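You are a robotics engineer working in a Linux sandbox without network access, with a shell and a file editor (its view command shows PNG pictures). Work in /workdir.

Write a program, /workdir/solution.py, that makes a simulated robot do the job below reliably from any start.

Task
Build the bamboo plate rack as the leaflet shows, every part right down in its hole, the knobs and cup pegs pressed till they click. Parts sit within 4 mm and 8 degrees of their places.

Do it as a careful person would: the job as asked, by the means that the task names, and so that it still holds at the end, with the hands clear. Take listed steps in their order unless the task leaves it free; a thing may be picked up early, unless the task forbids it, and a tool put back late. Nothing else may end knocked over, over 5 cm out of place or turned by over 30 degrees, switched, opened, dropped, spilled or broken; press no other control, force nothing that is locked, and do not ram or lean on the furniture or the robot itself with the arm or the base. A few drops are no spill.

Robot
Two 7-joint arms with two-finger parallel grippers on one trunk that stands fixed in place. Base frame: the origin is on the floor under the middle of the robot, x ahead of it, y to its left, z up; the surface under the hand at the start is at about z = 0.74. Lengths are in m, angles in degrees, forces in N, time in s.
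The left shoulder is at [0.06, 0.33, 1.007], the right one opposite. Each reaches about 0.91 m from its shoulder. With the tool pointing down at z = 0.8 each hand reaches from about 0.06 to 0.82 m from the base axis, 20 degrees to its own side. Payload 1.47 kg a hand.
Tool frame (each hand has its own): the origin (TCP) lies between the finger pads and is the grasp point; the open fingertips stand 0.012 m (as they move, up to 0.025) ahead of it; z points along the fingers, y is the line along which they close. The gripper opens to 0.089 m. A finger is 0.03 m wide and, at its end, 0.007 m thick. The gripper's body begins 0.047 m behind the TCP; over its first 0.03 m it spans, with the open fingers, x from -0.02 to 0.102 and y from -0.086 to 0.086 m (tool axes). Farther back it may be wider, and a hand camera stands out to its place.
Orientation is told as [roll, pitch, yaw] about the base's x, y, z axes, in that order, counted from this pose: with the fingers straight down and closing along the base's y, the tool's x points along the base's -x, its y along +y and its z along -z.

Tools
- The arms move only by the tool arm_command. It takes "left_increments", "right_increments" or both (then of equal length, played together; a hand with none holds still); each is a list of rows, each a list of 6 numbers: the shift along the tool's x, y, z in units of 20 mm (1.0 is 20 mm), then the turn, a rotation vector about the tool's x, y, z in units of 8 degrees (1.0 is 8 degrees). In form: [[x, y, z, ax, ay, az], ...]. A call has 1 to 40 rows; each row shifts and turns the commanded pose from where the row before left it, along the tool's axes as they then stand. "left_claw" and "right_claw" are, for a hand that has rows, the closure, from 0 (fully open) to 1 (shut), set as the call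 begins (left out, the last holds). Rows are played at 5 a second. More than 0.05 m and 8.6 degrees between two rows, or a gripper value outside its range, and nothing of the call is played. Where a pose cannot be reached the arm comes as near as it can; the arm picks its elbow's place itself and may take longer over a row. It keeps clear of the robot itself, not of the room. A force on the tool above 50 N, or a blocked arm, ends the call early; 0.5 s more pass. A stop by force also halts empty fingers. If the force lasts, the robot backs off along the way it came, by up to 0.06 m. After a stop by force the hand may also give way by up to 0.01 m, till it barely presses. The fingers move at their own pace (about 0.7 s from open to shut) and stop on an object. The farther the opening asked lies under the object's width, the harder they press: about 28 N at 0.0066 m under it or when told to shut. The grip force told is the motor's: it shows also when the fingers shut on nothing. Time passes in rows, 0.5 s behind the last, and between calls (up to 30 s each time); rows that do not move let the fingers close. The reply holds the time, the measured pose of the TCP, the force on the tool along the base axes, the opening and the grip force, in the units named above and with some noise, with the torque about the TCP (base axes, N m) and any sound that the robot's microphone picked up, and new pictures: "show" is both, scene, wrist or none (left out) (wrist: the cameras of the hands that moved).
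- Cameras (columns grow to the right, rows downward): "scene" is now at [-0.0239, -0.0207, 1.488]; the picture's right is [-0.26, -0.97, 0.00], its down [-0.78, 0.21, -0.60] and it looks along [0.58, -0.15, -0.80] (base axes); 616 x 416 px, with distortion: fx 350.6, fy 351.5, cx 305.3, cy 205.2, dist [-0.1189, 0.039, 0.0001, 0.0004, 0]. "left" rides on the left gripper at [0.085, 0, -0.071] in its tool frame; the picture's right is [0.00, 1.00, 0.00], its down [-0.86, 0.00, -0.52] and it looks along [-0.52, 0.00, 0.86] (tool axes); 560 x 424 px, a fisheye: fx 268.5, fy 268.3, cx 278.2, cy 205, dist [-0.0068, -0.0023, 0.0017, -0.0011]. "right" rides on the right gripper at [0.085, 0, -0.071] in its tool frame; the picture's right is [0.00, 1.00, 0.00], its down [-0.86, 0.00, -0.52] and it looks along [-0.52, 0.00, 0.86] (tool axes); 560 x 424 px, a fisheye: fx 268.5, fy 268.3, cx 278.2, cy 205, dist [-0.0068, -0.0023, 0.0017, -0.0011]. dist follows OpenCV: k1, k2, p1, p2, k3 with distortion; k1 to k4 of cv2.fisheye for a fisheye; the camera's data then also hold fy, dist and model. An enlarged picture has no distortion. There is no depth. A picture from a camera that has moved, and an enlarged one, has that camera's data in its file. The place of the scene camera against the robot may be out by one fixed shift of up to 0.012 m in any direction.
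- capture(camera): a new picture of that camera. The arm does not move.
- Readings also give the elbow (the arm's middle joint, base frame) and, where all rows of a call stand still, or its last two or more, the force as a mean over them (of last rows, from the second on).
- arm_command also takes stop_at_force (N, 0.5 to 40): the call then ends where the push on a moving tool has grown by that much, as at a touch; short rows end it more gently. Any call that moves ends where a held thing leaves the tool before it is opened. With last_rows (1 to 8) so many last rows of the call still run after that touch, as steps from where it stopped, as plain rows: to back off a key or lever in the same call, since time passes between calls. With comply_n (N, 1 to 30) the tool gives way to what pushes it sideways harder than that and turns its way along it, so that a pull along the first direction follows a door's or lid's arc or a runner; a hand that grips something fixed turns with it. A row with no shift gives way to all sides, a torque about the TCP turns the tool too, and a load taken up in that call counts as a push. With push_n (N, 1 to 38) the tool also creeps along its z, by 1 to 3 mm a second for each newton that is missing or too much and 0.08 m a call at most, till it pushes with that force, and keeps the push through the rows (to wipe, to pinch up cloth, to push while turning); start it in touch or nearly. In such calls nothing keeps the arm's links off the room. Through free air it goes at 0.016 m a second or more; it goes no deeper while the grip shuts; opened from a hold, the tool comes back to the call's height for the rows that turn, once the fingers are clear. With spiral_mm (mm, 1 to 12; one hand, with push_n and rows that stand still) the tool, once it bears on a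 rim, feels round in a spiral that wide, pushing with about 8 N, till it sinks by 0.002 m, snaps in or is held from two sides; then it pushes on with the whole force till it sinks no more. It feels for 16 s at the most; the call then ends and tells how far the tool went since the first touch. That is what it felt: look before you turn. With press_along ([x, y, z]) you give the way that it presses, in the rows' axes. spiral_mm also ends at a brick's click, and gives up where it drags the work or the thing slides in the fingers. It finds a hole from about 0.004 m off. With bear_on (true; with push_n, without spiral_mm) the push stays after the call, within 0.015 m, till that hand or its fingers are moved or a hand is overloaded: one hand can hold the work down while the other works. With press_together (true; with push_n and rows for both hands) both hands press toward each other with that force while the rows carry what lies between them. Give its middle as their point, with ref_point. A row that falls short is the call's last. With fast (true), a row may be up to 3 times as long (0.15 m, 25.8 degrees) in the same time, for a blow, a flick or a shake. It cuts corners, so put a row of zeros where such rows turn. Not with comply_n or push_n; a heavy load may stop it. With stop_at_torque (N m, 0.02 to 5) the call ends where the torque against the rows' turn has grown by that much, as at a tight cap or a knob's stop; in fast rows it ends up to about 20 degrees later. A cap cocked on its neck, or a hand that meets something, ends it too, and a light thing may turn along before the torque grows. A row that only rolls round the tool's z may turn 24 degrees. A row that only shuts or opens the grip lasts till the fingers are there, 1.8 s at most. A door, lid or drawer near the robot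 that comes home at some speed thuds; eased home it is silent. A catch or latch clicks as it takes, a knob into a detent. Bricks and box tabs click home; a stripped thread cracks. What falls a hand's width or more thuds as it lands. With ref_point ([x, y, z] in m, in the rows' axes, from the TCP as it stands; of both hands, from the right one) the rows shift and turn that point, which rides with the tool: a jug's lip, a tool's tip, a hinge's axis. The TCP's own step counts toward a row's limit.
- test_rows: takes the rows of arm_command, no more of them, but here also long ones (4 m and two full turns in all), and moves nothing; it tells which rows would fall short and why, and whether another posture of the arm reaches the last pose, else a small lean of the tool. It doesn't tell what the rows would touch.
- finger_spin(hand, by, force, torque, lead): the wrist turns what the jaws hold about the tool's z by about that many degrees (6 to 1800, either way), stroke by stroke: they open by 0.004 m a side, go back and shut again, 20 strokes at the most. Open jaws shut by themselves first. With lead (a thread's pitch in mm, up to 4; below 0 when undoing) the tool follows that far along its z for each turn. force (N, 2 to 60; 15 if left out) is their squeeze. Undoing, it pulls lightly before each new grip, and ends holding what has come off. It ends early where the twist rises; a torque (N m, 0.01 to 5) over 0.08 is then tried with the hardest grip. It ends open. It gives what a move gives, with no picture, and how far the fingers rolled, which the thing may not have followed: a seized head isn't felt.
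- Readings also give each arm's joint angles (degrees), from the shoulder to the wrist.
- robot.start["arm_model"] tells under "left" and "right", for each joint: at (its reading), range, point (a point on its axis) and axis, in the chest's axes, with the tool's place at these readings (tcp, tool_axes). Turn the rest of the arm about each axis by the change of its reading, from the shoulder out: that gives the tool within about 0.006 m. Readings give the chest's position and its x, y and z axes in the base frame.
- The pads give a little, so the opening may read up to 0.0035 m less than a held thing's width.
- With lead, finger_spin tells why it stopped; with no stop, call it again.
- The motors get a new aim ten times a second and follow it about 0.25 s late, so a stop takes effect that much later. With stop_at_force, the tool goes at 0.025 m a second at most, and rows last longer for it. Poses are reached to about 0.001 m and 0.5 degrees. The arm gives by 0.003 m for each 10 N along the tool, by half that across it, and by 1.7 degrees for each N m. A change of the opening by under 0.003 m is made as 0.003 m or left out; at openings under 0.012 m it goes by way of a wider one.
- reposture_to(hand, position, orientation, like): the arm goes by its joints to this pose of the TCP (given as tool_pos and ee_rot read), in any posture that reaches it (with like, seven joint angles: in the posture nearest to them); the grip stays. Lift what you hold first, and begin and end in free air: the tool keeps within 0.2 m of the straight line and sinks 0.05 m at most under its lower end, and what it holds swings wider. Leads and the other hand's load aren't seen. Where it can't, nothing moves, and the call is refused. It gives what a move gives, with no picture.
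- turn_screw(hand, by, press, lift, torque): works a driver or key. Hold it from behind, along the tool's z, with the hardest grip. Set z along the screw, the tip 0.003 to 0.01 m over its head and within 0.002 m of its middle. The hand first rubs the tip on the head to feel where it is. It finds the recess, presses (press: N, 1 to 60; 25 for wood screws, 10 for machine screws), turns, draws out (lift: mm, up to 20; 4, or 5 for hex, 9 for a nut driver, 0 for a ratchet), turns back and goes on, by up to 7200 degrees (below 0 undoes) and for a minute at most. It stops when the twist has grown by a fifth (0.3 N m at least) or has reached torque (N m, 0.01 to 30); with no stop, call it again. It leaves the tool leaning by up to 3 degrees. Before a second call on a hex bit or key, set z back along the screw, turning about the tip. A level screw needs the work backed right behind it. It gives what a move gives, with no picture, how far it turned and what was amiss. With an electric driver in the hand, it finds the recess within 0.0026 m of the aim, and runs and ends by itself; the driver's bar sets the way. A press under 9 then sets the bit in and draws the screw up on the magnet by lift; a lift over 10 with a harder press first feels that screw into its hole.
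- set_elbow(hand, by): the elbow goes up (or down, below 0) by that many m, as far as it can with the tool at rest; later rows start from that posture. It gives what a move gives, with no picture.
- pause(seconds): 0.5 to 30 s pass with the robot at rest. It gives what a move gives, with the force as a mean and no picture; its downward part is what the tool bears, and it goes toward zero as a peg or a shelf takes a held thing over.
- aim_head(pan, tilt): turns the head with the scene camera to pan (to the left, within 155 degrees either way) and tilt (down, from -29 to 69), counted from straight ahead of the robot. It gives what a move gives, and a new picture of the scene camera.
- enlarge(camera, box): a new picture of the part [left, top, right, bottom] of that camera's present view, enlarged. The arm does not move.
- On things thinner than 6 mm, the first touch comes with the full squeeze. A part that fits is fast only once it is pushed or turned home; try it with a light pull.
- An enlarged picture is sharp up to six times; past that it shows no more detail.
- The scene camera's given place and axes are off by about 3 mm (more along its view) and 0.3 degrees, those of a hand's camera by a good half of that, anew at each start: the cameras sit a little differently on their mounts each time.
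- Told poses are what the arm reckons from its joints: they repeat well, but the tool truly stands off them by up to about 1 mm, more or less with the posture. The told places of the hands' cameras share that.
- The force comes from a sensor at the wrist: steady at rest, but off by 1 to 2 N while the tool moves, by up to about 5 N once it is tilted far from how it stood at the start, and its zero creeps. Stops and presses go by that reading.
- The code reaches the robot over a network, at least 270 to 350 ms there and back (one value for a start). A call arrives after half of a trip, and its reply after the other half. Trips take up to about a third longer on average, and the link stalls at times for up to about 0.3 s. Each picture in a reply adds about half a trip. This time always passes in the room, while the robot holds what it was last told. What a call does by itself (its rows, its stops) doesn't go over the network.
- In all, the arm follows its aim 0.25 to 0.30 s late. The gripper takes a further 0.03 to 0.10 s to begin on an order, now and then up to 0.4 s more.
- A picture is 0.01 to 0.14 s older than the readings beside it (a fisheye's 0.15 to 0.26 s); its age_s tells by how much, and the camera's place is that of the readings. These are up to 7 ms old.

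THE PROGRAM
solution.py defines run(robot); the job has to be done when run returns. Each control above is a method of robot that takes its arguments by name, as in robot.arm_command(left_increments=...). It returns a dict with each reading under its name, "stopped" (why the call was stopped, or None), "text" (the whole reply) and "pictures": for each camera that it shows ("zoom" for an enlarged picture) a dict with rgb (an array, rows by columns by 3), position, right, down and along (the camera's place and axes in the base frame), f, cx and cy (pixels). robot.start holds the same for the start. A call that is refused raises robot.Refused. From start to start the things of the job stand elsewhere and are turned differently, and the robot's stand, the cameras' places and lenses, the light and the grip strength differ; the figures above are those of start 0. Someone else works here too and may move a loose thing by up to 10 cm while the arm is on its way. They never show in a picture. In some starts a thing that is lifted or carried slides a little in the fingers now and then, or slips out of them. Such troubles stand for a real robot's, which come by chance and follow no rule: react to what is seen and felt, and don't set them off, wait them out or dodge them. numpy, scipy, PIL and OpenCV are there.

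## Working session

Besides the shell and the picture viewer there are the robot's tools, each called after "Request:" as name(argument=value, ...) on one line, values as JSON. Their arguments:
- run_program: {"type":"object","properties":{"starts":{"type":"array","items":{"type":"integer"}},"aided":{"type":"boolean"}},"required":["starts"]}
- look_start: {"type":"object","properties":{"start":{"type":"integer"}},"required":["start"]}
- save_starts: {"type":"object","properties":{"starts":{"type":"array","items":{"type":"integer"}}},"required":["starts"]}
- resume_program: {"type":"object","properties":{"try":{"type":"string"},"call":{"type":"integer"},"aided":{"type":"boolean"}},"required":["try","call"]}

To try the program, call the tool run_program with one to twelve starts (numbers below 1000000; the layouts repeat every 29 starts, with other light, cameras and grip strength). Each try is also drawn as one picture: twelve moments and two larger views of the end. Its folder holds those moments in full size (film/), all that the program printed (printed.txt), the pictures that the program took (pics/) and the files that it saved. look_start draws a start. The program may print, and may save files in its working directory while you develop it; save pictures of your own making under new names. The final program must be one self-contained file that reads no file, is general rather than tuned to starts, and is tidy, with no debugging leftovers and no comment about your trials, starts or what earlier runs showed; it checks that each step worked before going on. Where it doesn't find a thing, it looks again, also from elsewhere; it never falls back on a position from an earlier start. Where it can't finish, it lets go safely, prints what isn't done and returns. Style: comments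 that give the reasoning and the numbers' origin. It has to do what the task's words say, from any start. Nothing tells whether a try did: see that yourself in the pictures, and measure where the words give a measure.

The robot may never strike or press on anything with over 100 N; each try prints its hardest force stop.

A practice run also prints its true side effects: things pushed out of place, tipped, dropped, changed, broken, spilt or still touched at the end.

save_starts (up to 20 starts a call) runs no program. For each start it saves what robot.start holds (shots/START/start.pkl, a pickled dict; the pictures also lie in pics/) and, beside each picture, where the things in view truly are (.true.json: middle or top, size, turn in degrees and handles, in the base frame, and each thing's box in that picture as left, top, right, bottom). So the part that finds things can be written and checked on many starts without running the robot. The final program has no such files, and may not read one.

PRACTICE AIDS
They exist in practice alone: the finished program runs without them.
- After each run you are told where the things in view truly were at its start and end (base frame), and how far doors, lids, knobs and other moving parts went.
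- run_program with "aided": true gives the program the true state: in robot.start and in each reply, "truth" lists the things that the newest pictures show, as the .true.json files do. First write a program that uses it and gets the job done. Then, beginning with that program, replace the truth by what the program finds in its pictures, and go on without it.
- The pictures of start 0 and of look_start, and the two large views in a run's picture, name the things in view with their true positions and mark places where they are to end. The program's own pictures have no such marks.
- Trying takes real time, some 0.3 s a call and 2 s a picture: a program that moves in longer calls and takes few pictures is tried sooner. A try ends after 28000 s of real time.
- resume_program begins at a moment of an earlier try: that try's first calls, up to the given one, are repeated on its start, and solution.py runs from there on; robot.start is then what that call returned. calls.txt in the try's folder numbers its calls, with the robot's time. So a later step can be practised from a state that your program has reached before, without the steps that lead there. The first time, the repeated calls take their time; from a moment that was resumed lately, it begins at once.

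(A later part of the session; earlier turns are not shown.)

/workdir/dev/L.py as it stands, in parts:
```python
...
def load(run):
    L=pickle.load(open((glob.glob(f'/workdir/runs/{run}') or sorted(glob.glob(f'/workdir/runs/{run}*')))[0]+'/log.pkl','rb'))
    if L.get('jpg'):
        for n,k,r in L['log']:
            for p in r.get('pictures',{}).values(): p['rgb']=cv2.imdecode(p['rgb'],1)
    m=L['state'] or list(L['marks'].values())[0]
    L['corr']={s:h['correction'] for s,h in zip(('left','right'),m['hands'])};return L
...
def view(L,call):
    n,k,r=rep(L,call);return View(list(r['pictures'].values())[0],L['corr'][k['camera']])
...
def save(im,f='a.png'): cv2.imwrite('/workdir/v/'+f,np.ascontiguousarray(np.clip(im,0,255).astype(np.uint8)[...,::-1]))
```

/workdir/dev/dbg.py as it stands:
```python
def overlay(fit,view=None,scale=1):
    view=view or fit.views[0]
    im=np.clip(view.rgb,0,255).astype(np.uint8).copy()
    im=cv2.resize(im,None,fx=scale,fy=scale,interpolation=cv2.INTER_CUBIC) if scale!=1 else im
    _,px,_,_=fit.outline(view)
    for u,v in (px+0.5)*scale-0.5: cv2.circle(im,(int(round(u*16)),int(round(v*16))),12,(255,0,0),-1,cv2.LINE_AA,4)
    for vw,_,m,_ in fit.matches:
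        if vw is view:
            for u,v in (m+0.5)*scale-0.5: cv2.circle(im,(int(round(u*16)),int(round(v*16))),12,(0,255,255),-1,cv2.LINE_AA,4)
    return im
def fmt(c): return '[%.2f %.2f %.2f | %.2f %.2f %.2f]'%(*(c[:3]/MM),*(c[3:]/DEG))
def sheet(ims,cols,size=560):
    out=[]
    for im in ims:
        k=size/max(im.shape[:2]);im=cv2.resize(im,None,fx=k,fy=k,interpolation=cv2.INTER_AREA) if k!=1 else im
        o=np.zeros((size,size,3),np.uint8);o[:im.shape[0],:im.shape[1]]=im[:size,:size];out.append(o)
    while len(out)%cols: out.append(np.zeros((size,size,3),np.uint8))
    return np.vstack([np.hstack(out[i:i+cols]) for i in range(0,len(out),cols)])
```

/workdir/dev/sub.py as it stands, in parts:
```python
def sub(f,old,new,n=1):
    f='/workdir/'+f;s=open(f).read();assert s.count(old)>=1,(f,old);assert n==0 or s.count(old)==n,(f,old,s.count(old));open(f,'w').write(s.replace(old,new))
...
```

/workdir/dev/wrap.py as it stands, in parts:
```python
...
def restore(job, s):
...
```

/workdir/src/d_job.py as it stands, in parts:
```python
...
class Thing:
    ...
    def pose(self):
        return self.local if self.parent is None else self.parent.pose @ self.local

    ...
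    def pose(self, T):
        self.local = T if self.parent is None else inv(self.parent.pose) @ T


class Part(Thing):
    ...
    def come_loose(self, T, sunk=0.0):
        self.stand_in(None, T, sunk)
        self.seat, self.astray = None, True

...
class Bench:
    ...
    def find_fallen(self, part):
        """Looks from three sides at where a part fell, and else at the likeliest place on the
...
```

```bash
cd /workdir && cat build.py dev/wrap.py dev/off.py dev/sub.py dev/L.py tr.sh fits.sh; ls; ls runs 2>/dev/null | tail -30
```

```text
"""build.py [until] [run step] -> development solution.py;  build.py final -> the plain program"""
import sys,pickle,base64,zlib,glob
src=''.join(open(f).read() for f in sorted(glob.glob('/workdir/src/*.py')))
a=sys.argv[1:]
if a[:1]==['final']:
    open('/workdir/solution.py','w').write(src);sys.exit()
until=int(a[0]) if a else 99;state='';base=0
if len(a)>1:
    run=sorted(glob.glob(f'/workdir/runs/{a[1]}*'))[0]
    L=pickle.load(open(run+'/log.pkl','rb'));m=L['marks'][int(a[2])];base=m['call'];m['arm_model']=L['start'].get('arm_model') or pickle.load(open('/workdir/shots/0/start.pkl','rb'))['arm_model']
    state=base64.b64encode(zlib.compress(pickle.dumps(m))).decode();print('resume',run.split('/')[-1],'call',base)
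open('/workdir/solution.py','w').write(src+f'\nDROPS={__import__("os").environ.get("DROPS","{}")}\nUNTIL={until}\nBASE={base}\nSTATE={state!r}\n'+open('/workdir/dev/wrap.py').read())


# ---- development harness (not part of the final program) ----
import pickle, re, os, base64, zlib, sys, traceback
class Logged:
    def __init__(self, robot):
        self.robot, self.start, self.log = robot, robot.start, []
        self.Refused = robot.Refused; self.held = []; self.hands = []
        self.trace = open('trace.txt', 'w')
    def note(self, *a):
        print(*a, file=self.trace, flush=True)
    def __getattr__(self, name):
        def call(**k):
            r = getattr(self.robot, name)(**k)
            self.log.append((name, k, r)); self.held.append([None if h.load is None else (h.load.kind.name, h.held) for h in self.hands])
            side = 'left' if 'left_increments' in k or k.get('hand') == 'left' or k.get('camera') == 'left' else 'right'
            extra = [l for l in r['text'].split('\n') if not re.match(r'(left_|right_|time_s|chest|head pan|\w+ joints allow)', l)]
            o = {a: b for a, b in k.items() if not a.endswith('increments') and a not in ('position', 'orientation', 'like', 'hand')}
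            if name in ('arm_command', 'reposture_to', 'pause'):
                self.note('%d t=%.1f %s n=%d' % (len(self.log) + BASE, r['time_s'], side[0], len(k.get(side + '_increments', []))), r[side + '_tool_pos'], r[side + '_ee_rot'], 'F', r[side + '_force'], 'w', r[side + '_width'], r[side + '_gripper_force'],
                          {a[-8:]: (round(b, 2) if isinstance(b, float) else b) for a, b in o.items()}, 'J', r[side + '_joint angles'], re.sub(r'the force on the tool changed.*?got', '', ' '.join(extra))[:260])
            else:
                self.note(len(self.log) + BASE, name, o, ' '.join(extra)[:200] if name == 'test_rows' else '')
            return r
        return call
def overlay(fit,view=None,scale=1):
    view=view or fit.views[-1]
    im=np.clip(view.rgb,0,255).astype(np.uint8).copy()
    im=cv2.resize(im,None,fx=scale,fy=scale,interpolation=cv2.INTER_CUBIC) if scale!=1 else im
    _,px,_,_=fit.outline(view)
    for u,v in (px+0.5)*scale-0.5: cv2.circle(im,(int(round(u*16)),int(round(v*16))),12,(255,0,0),-1,cv2.LINE_AA,4)
    for vw,_,m,_ in fit.matches:
        if vw is view:
            for u,v in (m+0.5)*scale-0.5: cv2.circle(im,(int(round(u*16)),int(round(v*16))),12,(0,255,255),-1,cv2.LINE_AA,4)
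    return im
def fmt(c): return '[%.2f %.2f %.2f | %.2f %.2f %.2f]'%(*(c[:3]/MM),*(c[3:]/DEG))
KINDS = {k.name: k for k in (POSTS, PEGS, KNOBS, POTS, RAILS, HOOPS)}
def snapshot(job):
    def thing(t):
        d = {k: v for k, v in t.__dict__.items() if k not in ('balls', 'finder')}
        d['kind'] = t.kind and t.kind.name; d['parent'] = None if t.parent is None else job.things.index(t.parent)
        if t.kind: d['seat'] = next((i for i, s in enumerate(job.SEATS) if s is t.seat), None)
        return d
    return dict(things=[thing(t) for t in job.things], hands=[dict(aim=h.aim, correction=h.correction, claw=h.claw, lens=h.lens, mount=h.mount) for h in job.hands])
def restore(job, s):
    job.add = lambda thing, views: job.things.append(thing); job.wide_views = lambda *a: []
    for h in job.hands: h.swing = lambda *a: None
    job.survey(); del job.add, job.wide_views
    for h in job.hands: del h.swing
    for t, d in zip(job.things, s['things']):
        t.local = d['local']; t.parent = None if d['parent'] is None else job.things[d['parent']]
        if t.kind:
            t.astray = d.get('astray', False); t.sunk = d['sunk']; t.seat = job.SEATS[d['seat']] if d.get('seat') is not None else (job.SEATS[0]._replace() if d.get('seated') else None)
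    for h, d in zip(job.hands, s['hands']): h.__dict__.update(d)
plain_run = run
def run(robot):
    import time
    global Job
    state = pickle.loads(zlib.decompress(base64.b64decode(STATE))) if STATE else None
    if state: robot.start['pictures'] = {h: dict(d['lens'], rgb=np.zeros((2, 2, 3))) for h, d in zip(('left', 'right'), state['hands'])}
    if state: robot.start['arm_model'] = state['arm_model']
    R = Logged(robot); marks = {}; count = [0]; stats = []; falls = []; drops = dict(DROPS(robot) if callable(DROPS) else DROPS)
    init = Fit.__init__
    def show(self, who, t=0):
        count[0] += 1; name = 'fit_%03d_%d_%s' % (len(R.log) + BASE, count[0], who)
        R.note('   ', name, self.shape.look, fmt(self.change), 'sup %.2f sw %.2f n=%d' % (self.support, self.swell / MM, sum(len(m[1]) for m in self.matches)))
        cv2.imwrite(name + '.jpg', overlay(self)[::-1, ::-1, ::-1], [cv2.IMWRITE_JPEG_QUALITY, 88])
    recent = []
    def logged_fit(self, *a, **k):
        init(self, *a, **k); f = sys._getframe(1); who = f.f_code.co_name
        if who.startswith('<'): who = f.f_back.f_code.co_name
        if who in ('fit_in_hand', 'fit_fallen'): recent.append(self)
        else: show(self, who)
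        if who == 'stands' and self.support < 0.55: print('  stands %.2f' % self.support)
    Fit.__init__ = logged_fit
    arrive, spiral, press = Hand.arrive, Hand.spiral, Hand.press
    def logged_arrive(self, g):
        m = untwist(inv(g) @ self.now)
        if np.linalg.norm(m[:3]) > 1.2 * MM: R.note('      miss', fmt(m))
        arrive(self, g)
    def logged_spiral(self, w):
        z, t = self.now[2, 3], self.reply['time_s']; spiral(self, w)
        stats.append('sp%s%.0f/%.0fs' % (self.load.name[-4:] if self.load else '', (z - self.now[2, 3]) / MM, self.reply['time_s'] - t))
    Hand.arrive, Hand.spiral = logged_arrive, logged_spiral
    Plain = Job
    class Dev(Plain):
        def __init__(self, robot):
            Plain.__init__(self, robot); R.hands = self.hands; self.SEATS = Plain.seats(self)
        def seats(self): return self.SEATS
        def survey(self):
            if state and not hasattr(self, 'restoring'):
                self.restoring = True; restore(self, state)
            else: Plain.survey(self)
        def fit_in_hand(self, hand, views, floor=0.0):
            old = hand.held; del recent[:]; Plain.fit_in_hand(self, hand, views, floor)
            T = views[-1].told @ inv(hand.mount); k = int(np.argmin([np.abs(f.pose - T @ hand.held).max() for f in recent]))
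            show(recent[k], 'hand%d' % k); mid = [0, 0, hand.load.kind.shape.height / 2]
            d = (apply(hand.held, mid) - apply(old, mid)) / MM; R.note('      held change', np.round(d, 1), 'plain sup %.2f' % recent[0].support)
            if np.abs(d).max() > 2.5: stats.append('slid%s%s' % (hand.load.name[-4:], str(np.round(d).astype(int).tolist()).replace(' ', '')))
        def fit_fallen(self, part, views, region):
            del recent[:]; best = Plain.fit_fallen(self, part, views, region); mid = [0, 0, part.kind.shape.height / 2]
            def d(f): return '%s lean %.0f c%s s%.2f' % (np.round(apply(f.pose, mid), 4).tolist(), lean_of(f.pose) / DEG, [int(100 * f.contrast(v)) for v in views], f.support)
            R.note('   fallen', recent.index(best), d(best))
            near = sorted(R.log[-1][2].get('truth') or [], key=lambda t: np.linalg.norm(t['centre'] - apply(best.pose, mid)))[:1]
            R.note('   truth', [(t['name'], t['centre'], t['tilt']) for t in near])
            ims = []
            for v in views:
                u, w = np.clip(v.project(apply(best.pose, mid)), 0, 899).astype(int); h = 300 if part.kind is RAILS else 200
                ims.append(cv2.resize(np.pad(overlay(best, v), ((h, h), (h, h), (0, 0)))[w:w + 2 * h, u:u + 2 * h], (400, 400)))
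            cv2.imwrite('fallen_%03d.jpg' % (len(R.log) + BASE), np.hstack(ims)[..., ::-1])
            falls.append(dict(call=len(R.log) + BASE, state=snapshot(self), part=self.things.index(part), region=region, pose=best.pose))
            stats.append('fallen%s%.0f/%.2f' % (part.name[-4:], lean_of(best.pose) / DEG, best.support))
            return best
        def plan_righting(self, part, seat):
            plan, stop = Plain.plan_righting(self, part, seat)
            R.note('   righting', plan.hand.side, 'cost %.1f' % plan.cost, 'lean at take %.0f' % (lean_of(part.pose @ plan.turn @ plan.grip.pose @ inv(tool())) / DEG), 'stop', np.round(stop[:3, 3], 3), '%.0f' % (lean_of(stop) / DEG))
            return plan, stop
        def aim_at_seat(self, hand, seat, turn):
            share = drops.pop(next(i for i, s in enumerate(self.SEATS) if s is seat), None)
            if share is not None:
                goal = moved(seat.parent.pose @ seat.local @ turn @ inv(hand.held), z=seat.kind.depth + seat.kind.hover + 25 * MM)
                other = self.left if hand is self.right else self.right
                if np.linalg.norm((other.aim - self.rest(other))[:3, 3]) > 0.02: self.go(other, self.rest(other))
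                stops = self.route(hand, goal, hand.opening); hand.move(stops[0][0])
                at = share * (len(stops) - 1); i = min(int(at), len(stops) - 2)
                for stop in stops[1:i + 1]: hand.swing(*stop)
                joints = stops[i][1] + (at - i) * (stops[i + 1][1] - stops[i][1]); hand.swing(hand.arm.forward(joints)[0], joints)
                hand.set_opening(hand.width + 12 * MM); hand.play(hand.rows([moved(hand.aim, *(stops[i + 1][0] - stops[i][0])[:3, 3] * 0.1)], 20 * MM) + [STILL] * 2)
            if getattr(self, 'last', None) is seat: stats.append('again' + seat.kind.name[-4:])
            self.last = seat; Plain.aim_at_seat(self, hand, seat, turn)
        def push_home(self, part):
            if part.kind is not KNOBS: stats.append('push' + part.name[-4:])
            Plain.push_home(self, part)
        def find_again(self, thing, near=True):
            old = thing.pose; Plain.find_again(self, thing, near); print('  found', thing.name, np.round((thing.pose - old)[:2, 3] / MM))
        def persist(self, action, *a):
            if action.__name__ == 'calibrate':
                if not state:
                    Plain.persist(self, action, *a); R.note('correction', a[0].side, fmt(untwist(a[0].correction)))
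                return
            k = next(i for i, s in enumerate(self.SEATS) if s is a[0])
            if state and k < state['step']: return
            marks[k] = dict(snapshot(self), call=len(R.log) + BASE, step=k)
            if k >= UNTIL: return
            R.note('==== step', k, a[0].kind.name, 'call', len(R.log) + BASE)
            Plain.persist(self, action, *a)
    Job = Dev; tinit = Trouble.__init__
    def logged_trouble(self, *a):
        tinit(self, *a); R.note('!!!! TROUBLE', a[0])
        if 'truth' in robot.start: R.capture(camera='scene')
    Trouble.__init__ = logged_trouble
    try:
        plain_run(R)
    except Exception:
        print(traceback.format_exc().strip().split('\n')[-1][-200:]); R.note(traceback.format_exc())
    finally:
        print(' '.join(stats), 't=%.0f' % R.log[-1][2]['time_s'])
        Fit.__init__, Hand.arrive, Hand.spiral, Job, Trouble.__init__ = init, arrive, spiral, Plain, tinit
        for n, k, r in R.log:
            for p in r.get('pictures', {}).values(): p['rgb'] = cv2.imencode('.jpg', np.asarray(p['rgb'], np.uint8), [cv2.IMWRITE_JPEG_QUALITY, 96])[1]
        pickle.dump(dict(start=robot.start, log=R.log, held=R.held, marks=marks, falls=falls, base=BASE, state=state, jpg=True), open('log.pkl', 'wb'))
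# offline job at a mark of a run
exec(open('/workdir/dev/L.py').read())
DROPS={};UNTIL=99;BASE=0;STATE='';exec(open('/workdir/dev/wrap.py').read())
class Rb: pass
def offline(run,step):
    L=pickle.load(open(sorted(glob.glob(f'/workdir/runs/{run}*'))[0]+'/log.pkl','rb'));m=L['marks'][step]
    r=Rb();r.start=dict(L['start']);r.start['pictures']={h:dict(d['lens'],rgb=np.zeros((2,2,3))) for h,d in zip(('left','right'),m['hands'])}
    j=Job(r);j.SEATS=j.seats();restore(j,m)
    for h in j.hands:
        rs=[x[2] for x in L['log'][:max(m['call']-L['base'],0)] if h.side+'_tool_pos' in x[2]]
        if rs: h.reply=rs[-1]
    return j
def sub(f,old,new,n=1):
    f='/workdir/'+f;s=open(f).read();assert s.count(old)>=1,(f,old);assert n==0 or s.count(old)==n,(f,old,s.count(old));open(f,'w').write(s.replace(old,new))
def between(f,a,b):
    s=open('/workdir/'+f).read();i=s.index(a);return s[i:s.index(b,i)]
A,B,C,D,W='src/a_geometry.py','src/b_vision.py','src/c_hand.py','src/d_job.py','dev/wrap.py'
import pickle,json,time,sys,glob
exec(''.join(open(f).read() for f in sorted(glob.glob('/workdir/src/*.py')))+open('/workdir/dev/dbg.py').read())
def load(run):
    L=pickle.load(open((glob.glob(f'/workdir/runs/{run}') or sorted(glob.glob(f'/workdir/runs/{run}*')))[0]+'/log.pkl','rb'))
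    if L.get('jpg'):
        for n,k,r in L['log']:
            for p in r.get('pictures',{}).values(): p['rgb']=cv2.imdecode(p['rgb'],1)
    m=L['state'] or list(L['marks'].values())[0]
    L['corr']={s:h['correction'] for s,h in zip(('left','right'),m['hands'])};return L
def rep(L,call): return L['log'][call-L['base']-1]
def view(L,call):
    n,k,r=rep(L,call);return View(list(r['pictures'].values())[0],L['corr'][k['camera']])
def now(L,call,side):
    r=rep(L,call)[2];a=np.array(r[side+'_ee_rot'])*DEG;return tool(*r[side+'_tool_pos'],a[2],-a[1],a[0])
def save(im,f='a.png'): cv2.imwrite('/workdir/v/'+f,np.ascontiguousarray(np.clip(im,0,255).astype(np.uint8)[...,::-1]))
#!/bin/bash
# tr.sh run [from] [to] [width]: trace without joints
d=$(ls -d /workdir/runs/$1* | head -1); sed -n "${2:-1},${3:-9999}p" $d/trace.txt | sed -E "s/ J \[[^]]*\]//; s/'(t_claw|t_claw|eft_claw|ght_claw)': /c/; s/stopped in row/STOP/; s/the force on the tool changed by as much as was asked; the command[^.]*\././; s/\{|\}|'//g; s/, /,/g" | cut -c1-${4:-200}
#!/bin/bash
# fits.sh run cols size pattern...
d=$(ls -d /workdir/runs/$1* | head -1); c=$2; z=$3; shift 3; f=""; for p in "$@"; do f="$f $(ls -v $d/fit_$p*.jpg)"; done
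python3 - $c $z $f <<'P'
import sys,cv2,numpy as np
exec(open('/workdir/dev/dbg.py').read())
ims=[]
for f in sys.argv[3:]:
    im=cv2.imread(f);cv2.putText(im,f.split('fit_',1)[1][:-4],(5,25),0,0.8,(255,255,255),2);ims.append(im)
cv2.imwrite('/workdir/v/a.png',sheet(ims,int(sys.argv[1]),int(sys.argv[2])))
P
build.py
dev
fits.sh
last.sh
mont.py
pics
runs
shots
solution.py
src
src_old1
src_old2
src_old3
src_old4
start0
tr.sh
v
016_start11
017_start1
017_start10
017_start11
017_start12
017_start13
017_start14
017_start2
017_start3
017_start5
017_start7
017_start8
017_start9
018_start12
019_start12
020_start0
020_start14
020_start15
020_start16
020_start17
020_start18
020_start19
020_start3
020_start5
020_start7
020_start8
020_start9
021_start1
021_start2
022_start5
```

```bash
cd /workdir && cat > /tmp/e.py <<'E'
exec(open('/workdir/dev/sub.py').read())
sub('build.py',"    state=base64","""    slip=int(__import__('os').environ.get('SLIP',0))
    if slip:
        import numpy as np
        i=slip-L['base']-1
        while not any(L['held'][i]): i-=1
        h=0 if L['held'][i][0] else 1;kind,held=L['held'][i][h];side=('left','right')[h]
        while L['held'][i-1][h]: i-=1
        m['slip']=(h,kind,held,L['log'][i-1][2][side+'_tool_pos']);base=slip
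    state=base64""")
sub(W,"""                self.restoring = True; restore(self, state)
""","""                self.restoring = True; restore(self, state)
                if 'slip' in state:
                    h, kind, held, at = state['slip']
                    for hand in self.hands: hand.aim = hand.now
                    part = min((t for t in self.things if t.name == kind and t.seat is None), key=lambda t: np.linalg.norm(t.pose[:2, 3] - at[:2]))
                    part.come_loose(self.hands[h].now @ held); self.hands[h].claw = 1.0; self.find_fallen(part)
""")
E
python3 /tmp/e.py; ./tr.sh 020_start3 | grep -n -E "TROUBLE|^8[5-9] |====" | head; SLIP=88 python3 build.py 3 020_start3 2
```

```text
46:==== step 0 post call 36
74:==== step 1 post call 58
101:==== step 2 cup rail call 78
109:85 t=198.4 r n=5 [0.4005,0.0099,0.7663] [-0.1,0.0,86.0] F [-0.5,0.4,0.1] w 0.0435 0.1 at_force: 5,c0.5 
110:86 t=200.2 r n=3 [0.4005,0.0099,0.7667] [-0.1,-0.1,86.0] F [-0.2,0.2,0.1] w 0.026 27.7 c1.0 
111:87 t=201.6 r n=3 [0.4004,0.0105,0.7822] [-0.1,-0.1,86.1] F [-0.3,0.5,-0.9] w 0.026 27.7 c1.0 
112:88 t=203.4 r n=0 [0.4669,0.0119,0.8624] [-0.1,-0.1,86.0] F [-0.2,0.5,0.0] w 0.0 21.2  stopped (right hand): the held thing left the tool; the commanded pose is now the measured one
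113:!!!! TROUBLE the cup rail has slipped out of the fingers
114:89 capture camera: scene 
146:!!!! TROUBLE the cup rail cant be found
resume 020_start3 call 88
```

Request:
resume_program(try="020_start3", call=88, aided=true)

```text
start 3: the program ran to its end; ended at 673 s after 208 calls; force stops 0; side effects: pr rail on the floor; picture: runs/023_start3/film.png
truly, at the start (base frame, m): plate rack frame middle [0.55, -0.032, 0.758], turned -94.0 degrees; plate hoop middle [0.547, 0.294, 0.791], turned -8.0 degrees; plate hoop middle [0.586, 0.289, 0.791], turned -8.0 degrees; plate hoop middle [0.626, 0.283, 0.791], turned -8.0 degrees; plate hoop middle [0.666, 0.278, 0.791], turned -8.0 degrees; plate hoop middle [0.705, 0.272, 0.791], turned -8.0 degrees; plate hoop middle [0.745, 0.267, 0.791], turned -8.0 degrees; plate hoop middle [0.784, 0.261, 0.791], turned -8.0 degrees; cup rail middle [0.401, 0.01, 0.748], turned -94.0 degrees; rack post middle [0.65, -0.307, 0.813], turned -98.0 degrees; rack post middle [0.642, -0.367, 0.813], turned -98.0 degrees; spoon pot middle [0.438, -0.375, 0.782], turned -98.0 degrees; post knob middle [0.435, -0.243, 0.751], turned -22.0 degrees; post knob middle [0.408, -0.311, 0.751], turned -146.0 degrees; cup peg middle [0.591, -0.299, 0.787], turned -98.0 degrees; cup peg middle [0.583, -0.359, 0.787], turned -98.0 degrees
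truly, at the end (base frame, m): plate rack frame middle [0.551, -0.032, 0.758], turned -94.0 degrees; plate hoop middle [0.547, 0.294, 0.791], turned -8.0 degrees; plate hoop middle [0.586, 0.289, 0.791], turned -8.0 degrees; plate hoop middle [0.626, 0.283, 0.791], turned -8.0 degrees; plate hoop middle [0.666, 0.278, 0.791], turned -8.0 degrees; plate hoop middle [0.705, 0.272, 0.791], turned -8.0 degrees; plate hoop middle [0.745, 0.267, 0.791], turned -8.0 degrees; plate hoop middle [0.784, 0.261, 0.791], turned -8.0 degrees; cup rail middle [0.239, -0.042, 0.059], turned -138.0 degrees; rack post middle [0.612, -0.187, 0.825], turned -152.0 degrees; rack post middle [0.633, 0.112, 0.825], turned -122.0 degrees; spoon pot middle [0.438, -0.375, 0.782], turned -98.0 degrees; post knob middle [0.435, -0.243, 0.751], turned -22.0 degrees; post knob middle [0.408, -0.311, 0.751], turned -146.0 degrees; cup peg middle [0.591, -0.299, 0.787], turned -98.0 degrees; cup peg middle [0.583, -0.359, 0.787], turned -98.0 degrees
Trying again: the fingers missed the cup rail.
Trying again: the fingers missed the cup rail.
Stopped: the fallen cup rail can't be found.
Not fitted: cup rail, knob, knob, cup peg, cup peg, cup peg, cup peg, hoop, hoop, hoop, hoop, hoop, hoop, hoop, pot
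fallenrail48/0.37 fallenrail67/0.52 fallenrail87/0.50 fallenrail96/0.48 fallenrail94/0.49 fallenrail94/0.49 fallenrail94/0.40 fallenrail0/0.20 fallenrail6/0.36 fallenrail56/0.14 t=672
```

```bash
cd /workdir && ./tr.sh 023 1 110 190 | grep -v -E "enlarge"; ls runs/023_start3 | head -30
```

```text
89 t=204.6 r n=2 [0.4657,0.0108,0.9023] [-0.2,0.0,86.1] F [-0.3,0.2,-0.4] w 0.0 20.3 c1.0 
90 t=211.2 r n=0 [0.3601,-0.4397,1.0798] [0.2,0.1,-50.3] F [-0.3,0.4,0.0] w 0.0 20.3  
91 t=212.7 r n=3 [0.3602,-0.4398,1.0798] [0.2,0.1,-50.3] F [-0.2,0.6,0.3] w 0.0 20.9 c1.0 
92 t=214.9 l n=0 [0.4344,0.0351,1.0197] [0.3,0.0,-8.3] F [-0.1,0.0,0.3] w 0.0887 0.1  
      miss [0.05 -1.16 0.30 | -0.30 -0.00 0.16]
93 t=216.4 l n=3 [0.4346,0.0363,1.0197] [0.2,0.0,-8.2] F [0.0,0.1,0.5] w 0.0887 0.2 c0.0 
95 t=219.8 l n=0 [0.4351,0.0362,1.0193] [0.2,-0.1,81.9] F [0.4,-0.1,0.5] w 0.0887 0.0  
96 t=221.3 l n=3 [0.4351,0.0362,1.0194] [0.2,-0.1,81.8] F [0.3,0.0,0.4] w 0.0887 0.0 c0.0 
98 t=224.5 l n=0 [0.4346,0.0362,1.0195] [-0.1,0.0,172.0] F [0.2,0.1,0.2] w 0.0887 0.0  
99 t=226.0 l n=3 [0.4346,0.0361,1.0195] [-0.1,0.0,171.9] F [0.3,0.0,0.2] w 0.0887 0.1 c0.0 
   fallen 14 [0.4438,0.0158,0.7613] lean 48 c[22,34,48] s0.37
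   truth [(cup rail,[0.448,0.011,0.753],90)]
101 t=237.7 l n=0 [0.3799,0.3601,1.0805] [-0.1,-0.1,35.3] F [0.3,0.0,0.2] w 0.0887 0.0  
102 t=239.2 l n=3 [0.38,0.3599,1.0804] [-0.1,-0.1,35.4] F [0.4,0.0,0.2] w 0.0887 0.1 c0.0 
103 capture camera: left 
104 t=242.4 l n=0 [0.42,0.1005,1.0799] [-0.2,-0.2,-2.5] F [0.3,0.1,0.4] w 0.0887 0.1  
105 t=244.7 l n=3 [0.42,0.1004,1.08] [-0.2,-0.2,-2.5] F [0.4,0.2,0.4] w 0.0887 0.0 c0.0 
106 capture camera: left 
107 t=247.4 l n=0 [0.3594,0.4403,1.0805] [-0.2,-0.1,50.2] F [0.5,-0.1,0.4] w 0.0887 0.1  
108 t=248.9 l n=3 [0.3598,0.4399,1.0804] [-0.1,-0.1,50.0] F [0.4,-0.1,0.4] w 0.0887 0.1 c0.0 
109 t=250.0 r n=0 [0.3599,-0.4594,1.0802] [0.2,0.1,-53.4] F [-0.1,0.4,0.3] w 0.0 20.8  
110 t=252.1 r n=3 [0.3601,-0.4596,1.0801] [0.2,0.1,-53.4] F [0.1,0.7,0.3] w 0.0887 0.0 c0.0 
111 capture camera: right 
112 t=254.4 r n=0 [0.4201,-0.219,1.0804] [-0.3,0.1,-13.1] F [0.0,0.2,0.0] w 0.0887 0.0  
113 t=255.9 r n=3 [0.42,-0.22,1.08] [0.0,0.1,-13.1] F [-0.4,0.4,-0.1] w 0.0887 0.0 c0.0 
114 capture camera: right 
115 t=267.0 r n=0 [0.3599,-0.4409,1.0808] [0.0,0.1,-50.2] F [0.1,0.6,0.4] w 0.0887 0.1  
      miss [-0.63 -0.65 -0.80 | -0.00 0.10 0.01]
116 t=268.5 r n=3 [0.3601,-0.4398,1.0796] [0.0,0.1,-50.2] F [0.1,0.2,0.3] w 0.0887 0.1 c0.0 
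117 t=270.7 l n=0 [0.4072,0.0462,1.0201] [0.3,0.2,-9.3] F [0.3,0.0,0.2] w 0.0887 0.1  
118 t=272.3 l n=3 [0.4069,0.0473,1.0199] [0.2,0.2,-9.2] F [0.1,0.1,0.0] w 0.0887 0.2 c0.0 
120 t=275.6 l n=0 [0.4075,0.0469,1.0198] [0.2,-0.2,81.0] F [0.2,0.0,0.2] w 0.0887 0.1  
121 t=277.1 l n=3 [0.4074,0.0469,1.0198] [0.2,-0.2,80.9] F [0.1,0.0,0.1] w 0.0887 0.0 c0.0 
123 t=280.4 l n=0 [0.4072,0.0473,1.0199] [-0.2,0.0,170.7] F [-0.1,0.1,0.3] w 0.0887 0.0  
124 t=281.8 l n=3 [0.4071,0.0472,1.02] [-0.2,0.0,170.6] F [-0.1,0.1,0.4] w 0.0887 0.1 c0.0 
   fallen 18 [0.4504,0.007,0.758] lean 67 c[37,50,49] s0.52
   truth [(cup rail,[0.448,0.011,0.753],90)]
==== step 2 cup rail call 125
   righting left cost 3.7 lean at take 23 stop [0.365 0.032 0.746] 45
126 t=291.4 l n=0 [0.4421,0.0675,0.815] [-22.9,0.0,87.6] F [0.3,0.1,0.1] w 0.0887 0.0  
127 t=293.4 l n=3 [0.4422,0.0676,0.8153] [-22.9,0.1,87.3] F [0.3,0.1,0.1] w 0.0345 0.1 c0.62 
128 t=294.4 l n=1 [0.4421,0.0675,0.8071] [-22.9,0.1,87.3] F [0.0,0.0,0.0] w 0.0345 0.0 c0.62 
129 t=298.6 l n=14 [0.4431,0.0672,0.7801] [-22.9,0.1,87.3] F [0.3,0.1,0.0] w 0.0345 0.0 at_force: 3,c0.62 STOP 14 (left hand): 
130 t=300.6 l n=3 [0.4428,0.0672,0.7811] [-22.9,0.1,87.3] F [-0.2,0.6,2.6] w 0.0185 27.8 c1.0 
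131 t=302.0 l n=3 [0.4433,0.0673,0.7948] [-22.8,0.0,87.3] F [0.3,0.2,-0.8] w 0.0173 27.6 c1.0 
132 t=304.1 l n=4 [0.4433,0.0674,0.8911] [-22.9,0.0,87.3] F [-0.1,-0.1,-0.7] w 0.0173 28.0 c1.0 
133 t=306.6 l n=0 [0.3784,0.0429,0.8708] [-14.6,-6.6,171.7] F [0.4,0.5,-0.1] w 0.0173 27.4  
134 t=308.9 l n=0 [0.3449,-0.0255,0.8904] [-45.1,-0.2,-119.9] F [0.5,0.8,-0.3] w 0.0168 27.7  
135 t=311.1 l n=6 [0.3448,-0.0256,0.7948] [-45.0,0.1,-120.0] F [0.6,0.5,-0.1] w 0.0168 27.6 c1.0 
136 t=314.0 l n=18 [0.3446,-0.0256,0.7777] [-45.1,0.2,-120.0] F [0.6,0.5,0.8] w 0.0168 27.9 at_force: 3,c1.0 STOP 11 (left hand): 
137 t=315.7 l n=3 [0.3445,-0.0256,0.7777] [-45.0,0.1,-120.0] F [0.4,0.6,0.6] w 0.026 0.4 c0.71 
138 t=317.4 l n=4 [0.3449,-0.0255,0.8163] [-45.0,0.2,-120.0] F [0.4,0.7,0.4] w 0.026 0.1 c0.71 heard: thud
139 t=323.4 l n=0 [0.3316,0.0632,1.0199] [0.2,-0.1,-14.5] F [0.1,0.2,0.3] w 0.026 0.2  
140 t=325.4 l n=3 [0.3317,0.0631,1.02] [0.2,-0.1,-14.5] F [0.1,0.1,0.3] w 0.0887 0.0 c0.0 
142 t=328.7 l n=0 [0.3313,0.0631,1.0198] [0.0,0.0,75.4] F [0.1,0.0,0.3] w 0.0887 0.0  
143 t=330.2 l n=3 [0.3312,0.063,1.0199] [0.0,0.0,75.3] F [0.1,0.0,0.3] w 0.0887 0.1 c0.0 
145 t=333.5 l n=0 [0.3312,0.063,1.0199] [0.0,0.0,165.5] F [0.0,0.2,0.5] w 0.0887 0.0  
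146 t=335.0 l n=3 [0.3313,0.063,1.0198] [0.0,0.0,165.4] F [-0.1,0.2,0.4] w 0.0887 0.0 c0.0 
   fallen 10 [0.4778,-0.0131,0.7465] lean 87 c[41,43,53] s0.50
   truth [(plate rack frame,[0.55,-0.032,0.758],0)]
148 t=345.4 l n=0 [0.3601,0.44,1.0805] [-0.1,0.0,50.2] F [-0.2,0.1,0.6] w 0.0887 0.1  
149 t=346.9 l n=3 [0.36,0.4398,1.0803] [0.0,0.0,50.2] F [-0.1,0.1,0.5] w 0.0887 0.0 c0.0 
150 t=350.0 r n=0 [0.4463,-0.0388,1.0201] [0.0,0.2,7.1] F [-0.2,0.4,0.7] w 0.0887 0.0  
      miss [-0.14 -1.56 -0.10 | -0.00 0.20 0.06]
151 t=352.3 r n=3 [0.4459,-0.0372,1.02] [0.0,0.3,7.1] F [-0.5,0.2,1.0] w 0.0887 0.1 c0.0 
153 t=355.6 r n=0 [0.446,-0.0371,1.02] [-0.1,0.1,-82.8] F [-0.4,0.0,0.5] w 0.0887 0.0  
154 t=357.2 r n=3 [0.446,-0.0371,1.02] [-0.1,0.1,-82.7] F [-0.4,0.2,0.6] w 0.0887 0.1 c0.0 
156 t=360.5 r n=0 [0.4462,-0.0373,1.02] [-0.1,-0.1,-173.0] F [-0.1,0.3,0.6] w 0.0887 0.1  
157 t=362.0 r n=3 [0.4462,-0.0373,1.02] [-0.1,-0.1,-172.9] F [0.0,0.4,0.4] w 0.0887 0.2 c0.0 
   fallen 1 [0.6136,-0.0401,0.7721] lean 96 c[34,33,33] s0.48
   truth [(plate rack frame,[0.55,-0.032,0.758],0)]
159 t=372.6 r n=0 [0.5211,-0.0887,1.02] [0.0,0.2,-2.5] F [0.0,0.1,0.4] w 0.0887 0.0  
160 t=374.1 r n=3 [0.521,-0.0887,1.0201] [0.0,0.2,-2.6] F [-0.1,0.2,0.6] w 0.0887 0.1 c0.0 
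162 t=377.4 r n=0 [0.5212,-0.0889,1.0201] [-0.2,0.0,-92.5] F [-0.3,0.2,0.5] w 0.0887 0.0  
163 t=378.9 r n=3 [0.5212,-0.0889,1.0201] [-0.2,0.0,-92.4] F [-0.3,0.4,0.4] w 0.0887 0.1 c0.0 
165 t=382.2 r n=0 [0.5212,-0.0888,1.02] [-0.2,-0.2,177.8] F [-0.3,0.6,0.4] w 0.0887 0.0  
166 t=383.7 r n=3 [0.5213,-0.0888,1.02] [-0.2,-0.2,177.9] F [-0.2,0.6,0.6] w 0.0887 0.0 c0.0 
   fallen 3 [0.6141,-0.0404,0.7706] lean 94 c[33,35,0] s0.49
   truth [(plate rack frame,[0.55,-0.032,0.758],0)]
   righting right cost 1.7 lean at take 4 stop [0.365 0.032 0.746] 45
168 t=393.7 r n=0 [0.608,-0.1,0.8282] [4.5,0.1,-94.0] F [-0.2,0.4,0.6] w 0.0887 0.1  
169 t=395.6 r n=3 [0.608,-0.1,0.8272] [4.5,0.1,-94.1] F [-0.1,0.4,0.5] w 0.0335 0.1 c0.62 
170 t=396.8 r n=1 [0.6078,-0.1,0.8202] [4.5,0.1,-94.1] F [-0.1,0.4,0.2] w 0.0335 0.1 c0.62 
171 t=400.6 r n=13 [0.6089,-0.0999,0.7983] [4.6,0.1,-94.1] F [-0.2,0.3,1.1] w 0.0335 0.4 at_force: 3,c0.62 STOP 13 (right hand): 
172 t=402.3 r n=3 [0.6079,-0.099,0.8] [4.5,0.1,-94.1] F [-1.7,1.0,3.9] w 0.0 22.6 c1.0 
173 t=404.1 r n=3 [0.608,-0.1,0.7987] [4.6,0.0,-94.1] F [-0.2,-0.3,1.8] w 0.034 0.2 c0.62 
174 t=405.6 r n=3 [0.6087,-0.1,0.8281] [4.6,0.1,-94.1] F [-0.5,0.6,0.2] w 0.034 0.0 c0.62 
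!!!! TROUBLE the fingers missed the cup rail
175 capture camera: scene 
176 t=408.9 r n=0 [0.5211,-0.0889,1.0201] [0.0,-0.2,-2.6] F [-0.5,0.3,0.2] w 0.034 0.1  
177 t=410.8 r n=3 [0.5211,-0.0888,1.0203] [0.0,-0.1,-2.7] F [-0.2,0.4,0.5] w 0.0887 0.1 c0.0 
179 t=414.1 r n=0 [0.5204,-0.089,1.0201] [0.1,0.0,-92.4] F [-0.3,0.4,0.4] w 0.0887 0.2  
180 t=415.7 r n=3 [0.5205,-0.089,1.0201] [0.1,0.0,-92.3] F [-0.4,0.5,0.2] w 0.0887 0.0 c0.0 
calls.txt
fallen_100.jpg
fallen_125.jpg
fallen_147.jpg
fallen_158.jpg
fallen_167.jpg
fallen_184.jpg
fallen_201.jpg
fallen_226.jpg
fallen_251.jpg
fallen_276.jpg
film
film.png
log.pkl
pics
printed.txt
solution.py
trace.txt
```

View /workdir/runs/023_start3/film.png

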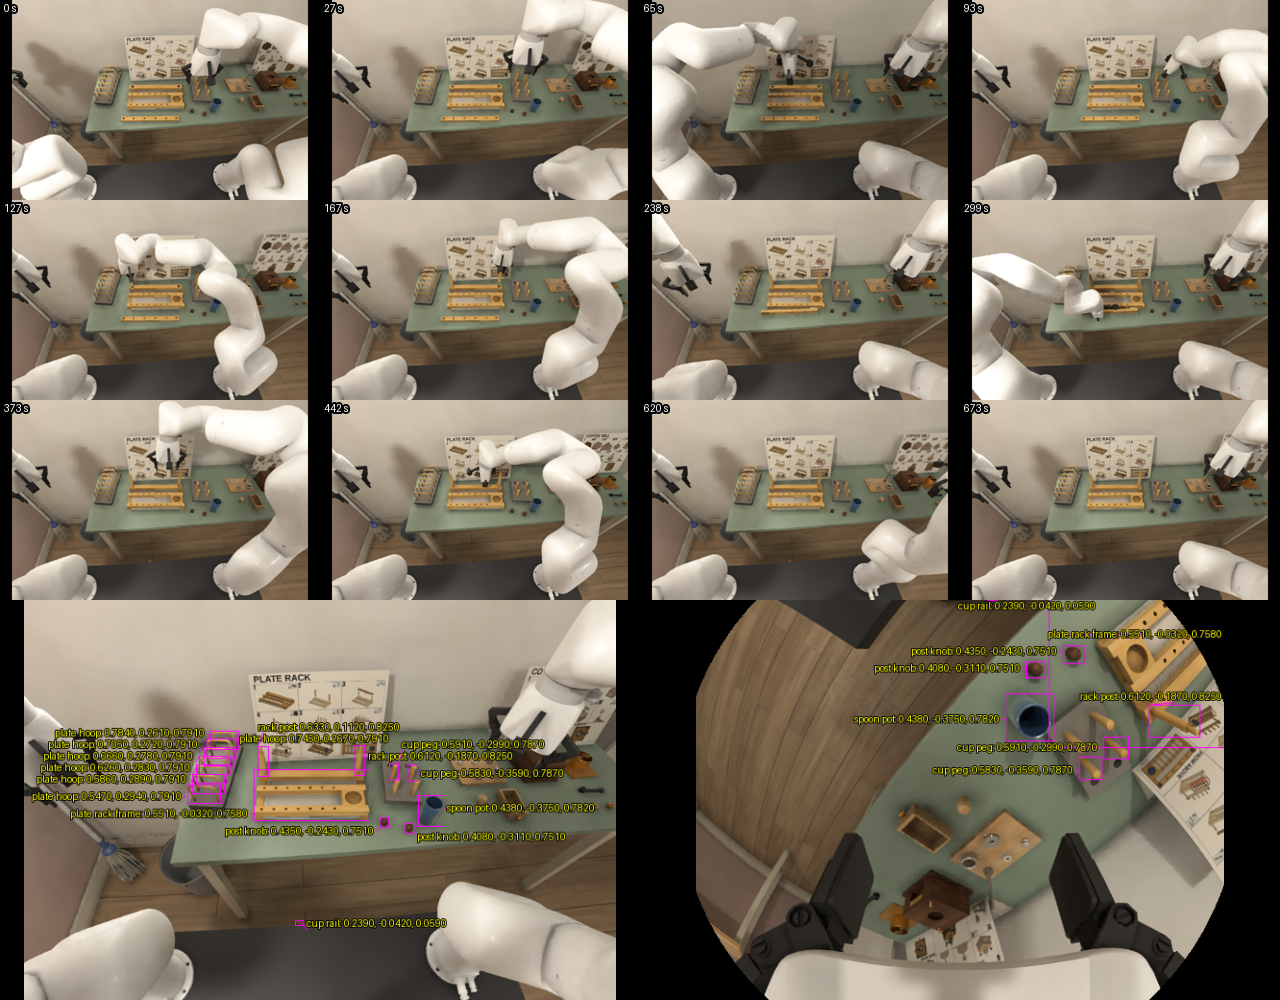

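```bash
cd /workdir && python3 - <<'E'
exec(open('/workdir/dev/L.py').read())
L=load('023');ims=[]
for c in (94,97,100):
    v=view(L,c);print(v.rgb.shape);ims.append(cv2.resize(v.rgb,(640,640)))
save(np.hstack(ims))
E
```

```text
(560, 560, 3)
(560, 560, 3)
(560, 560, 3)
```

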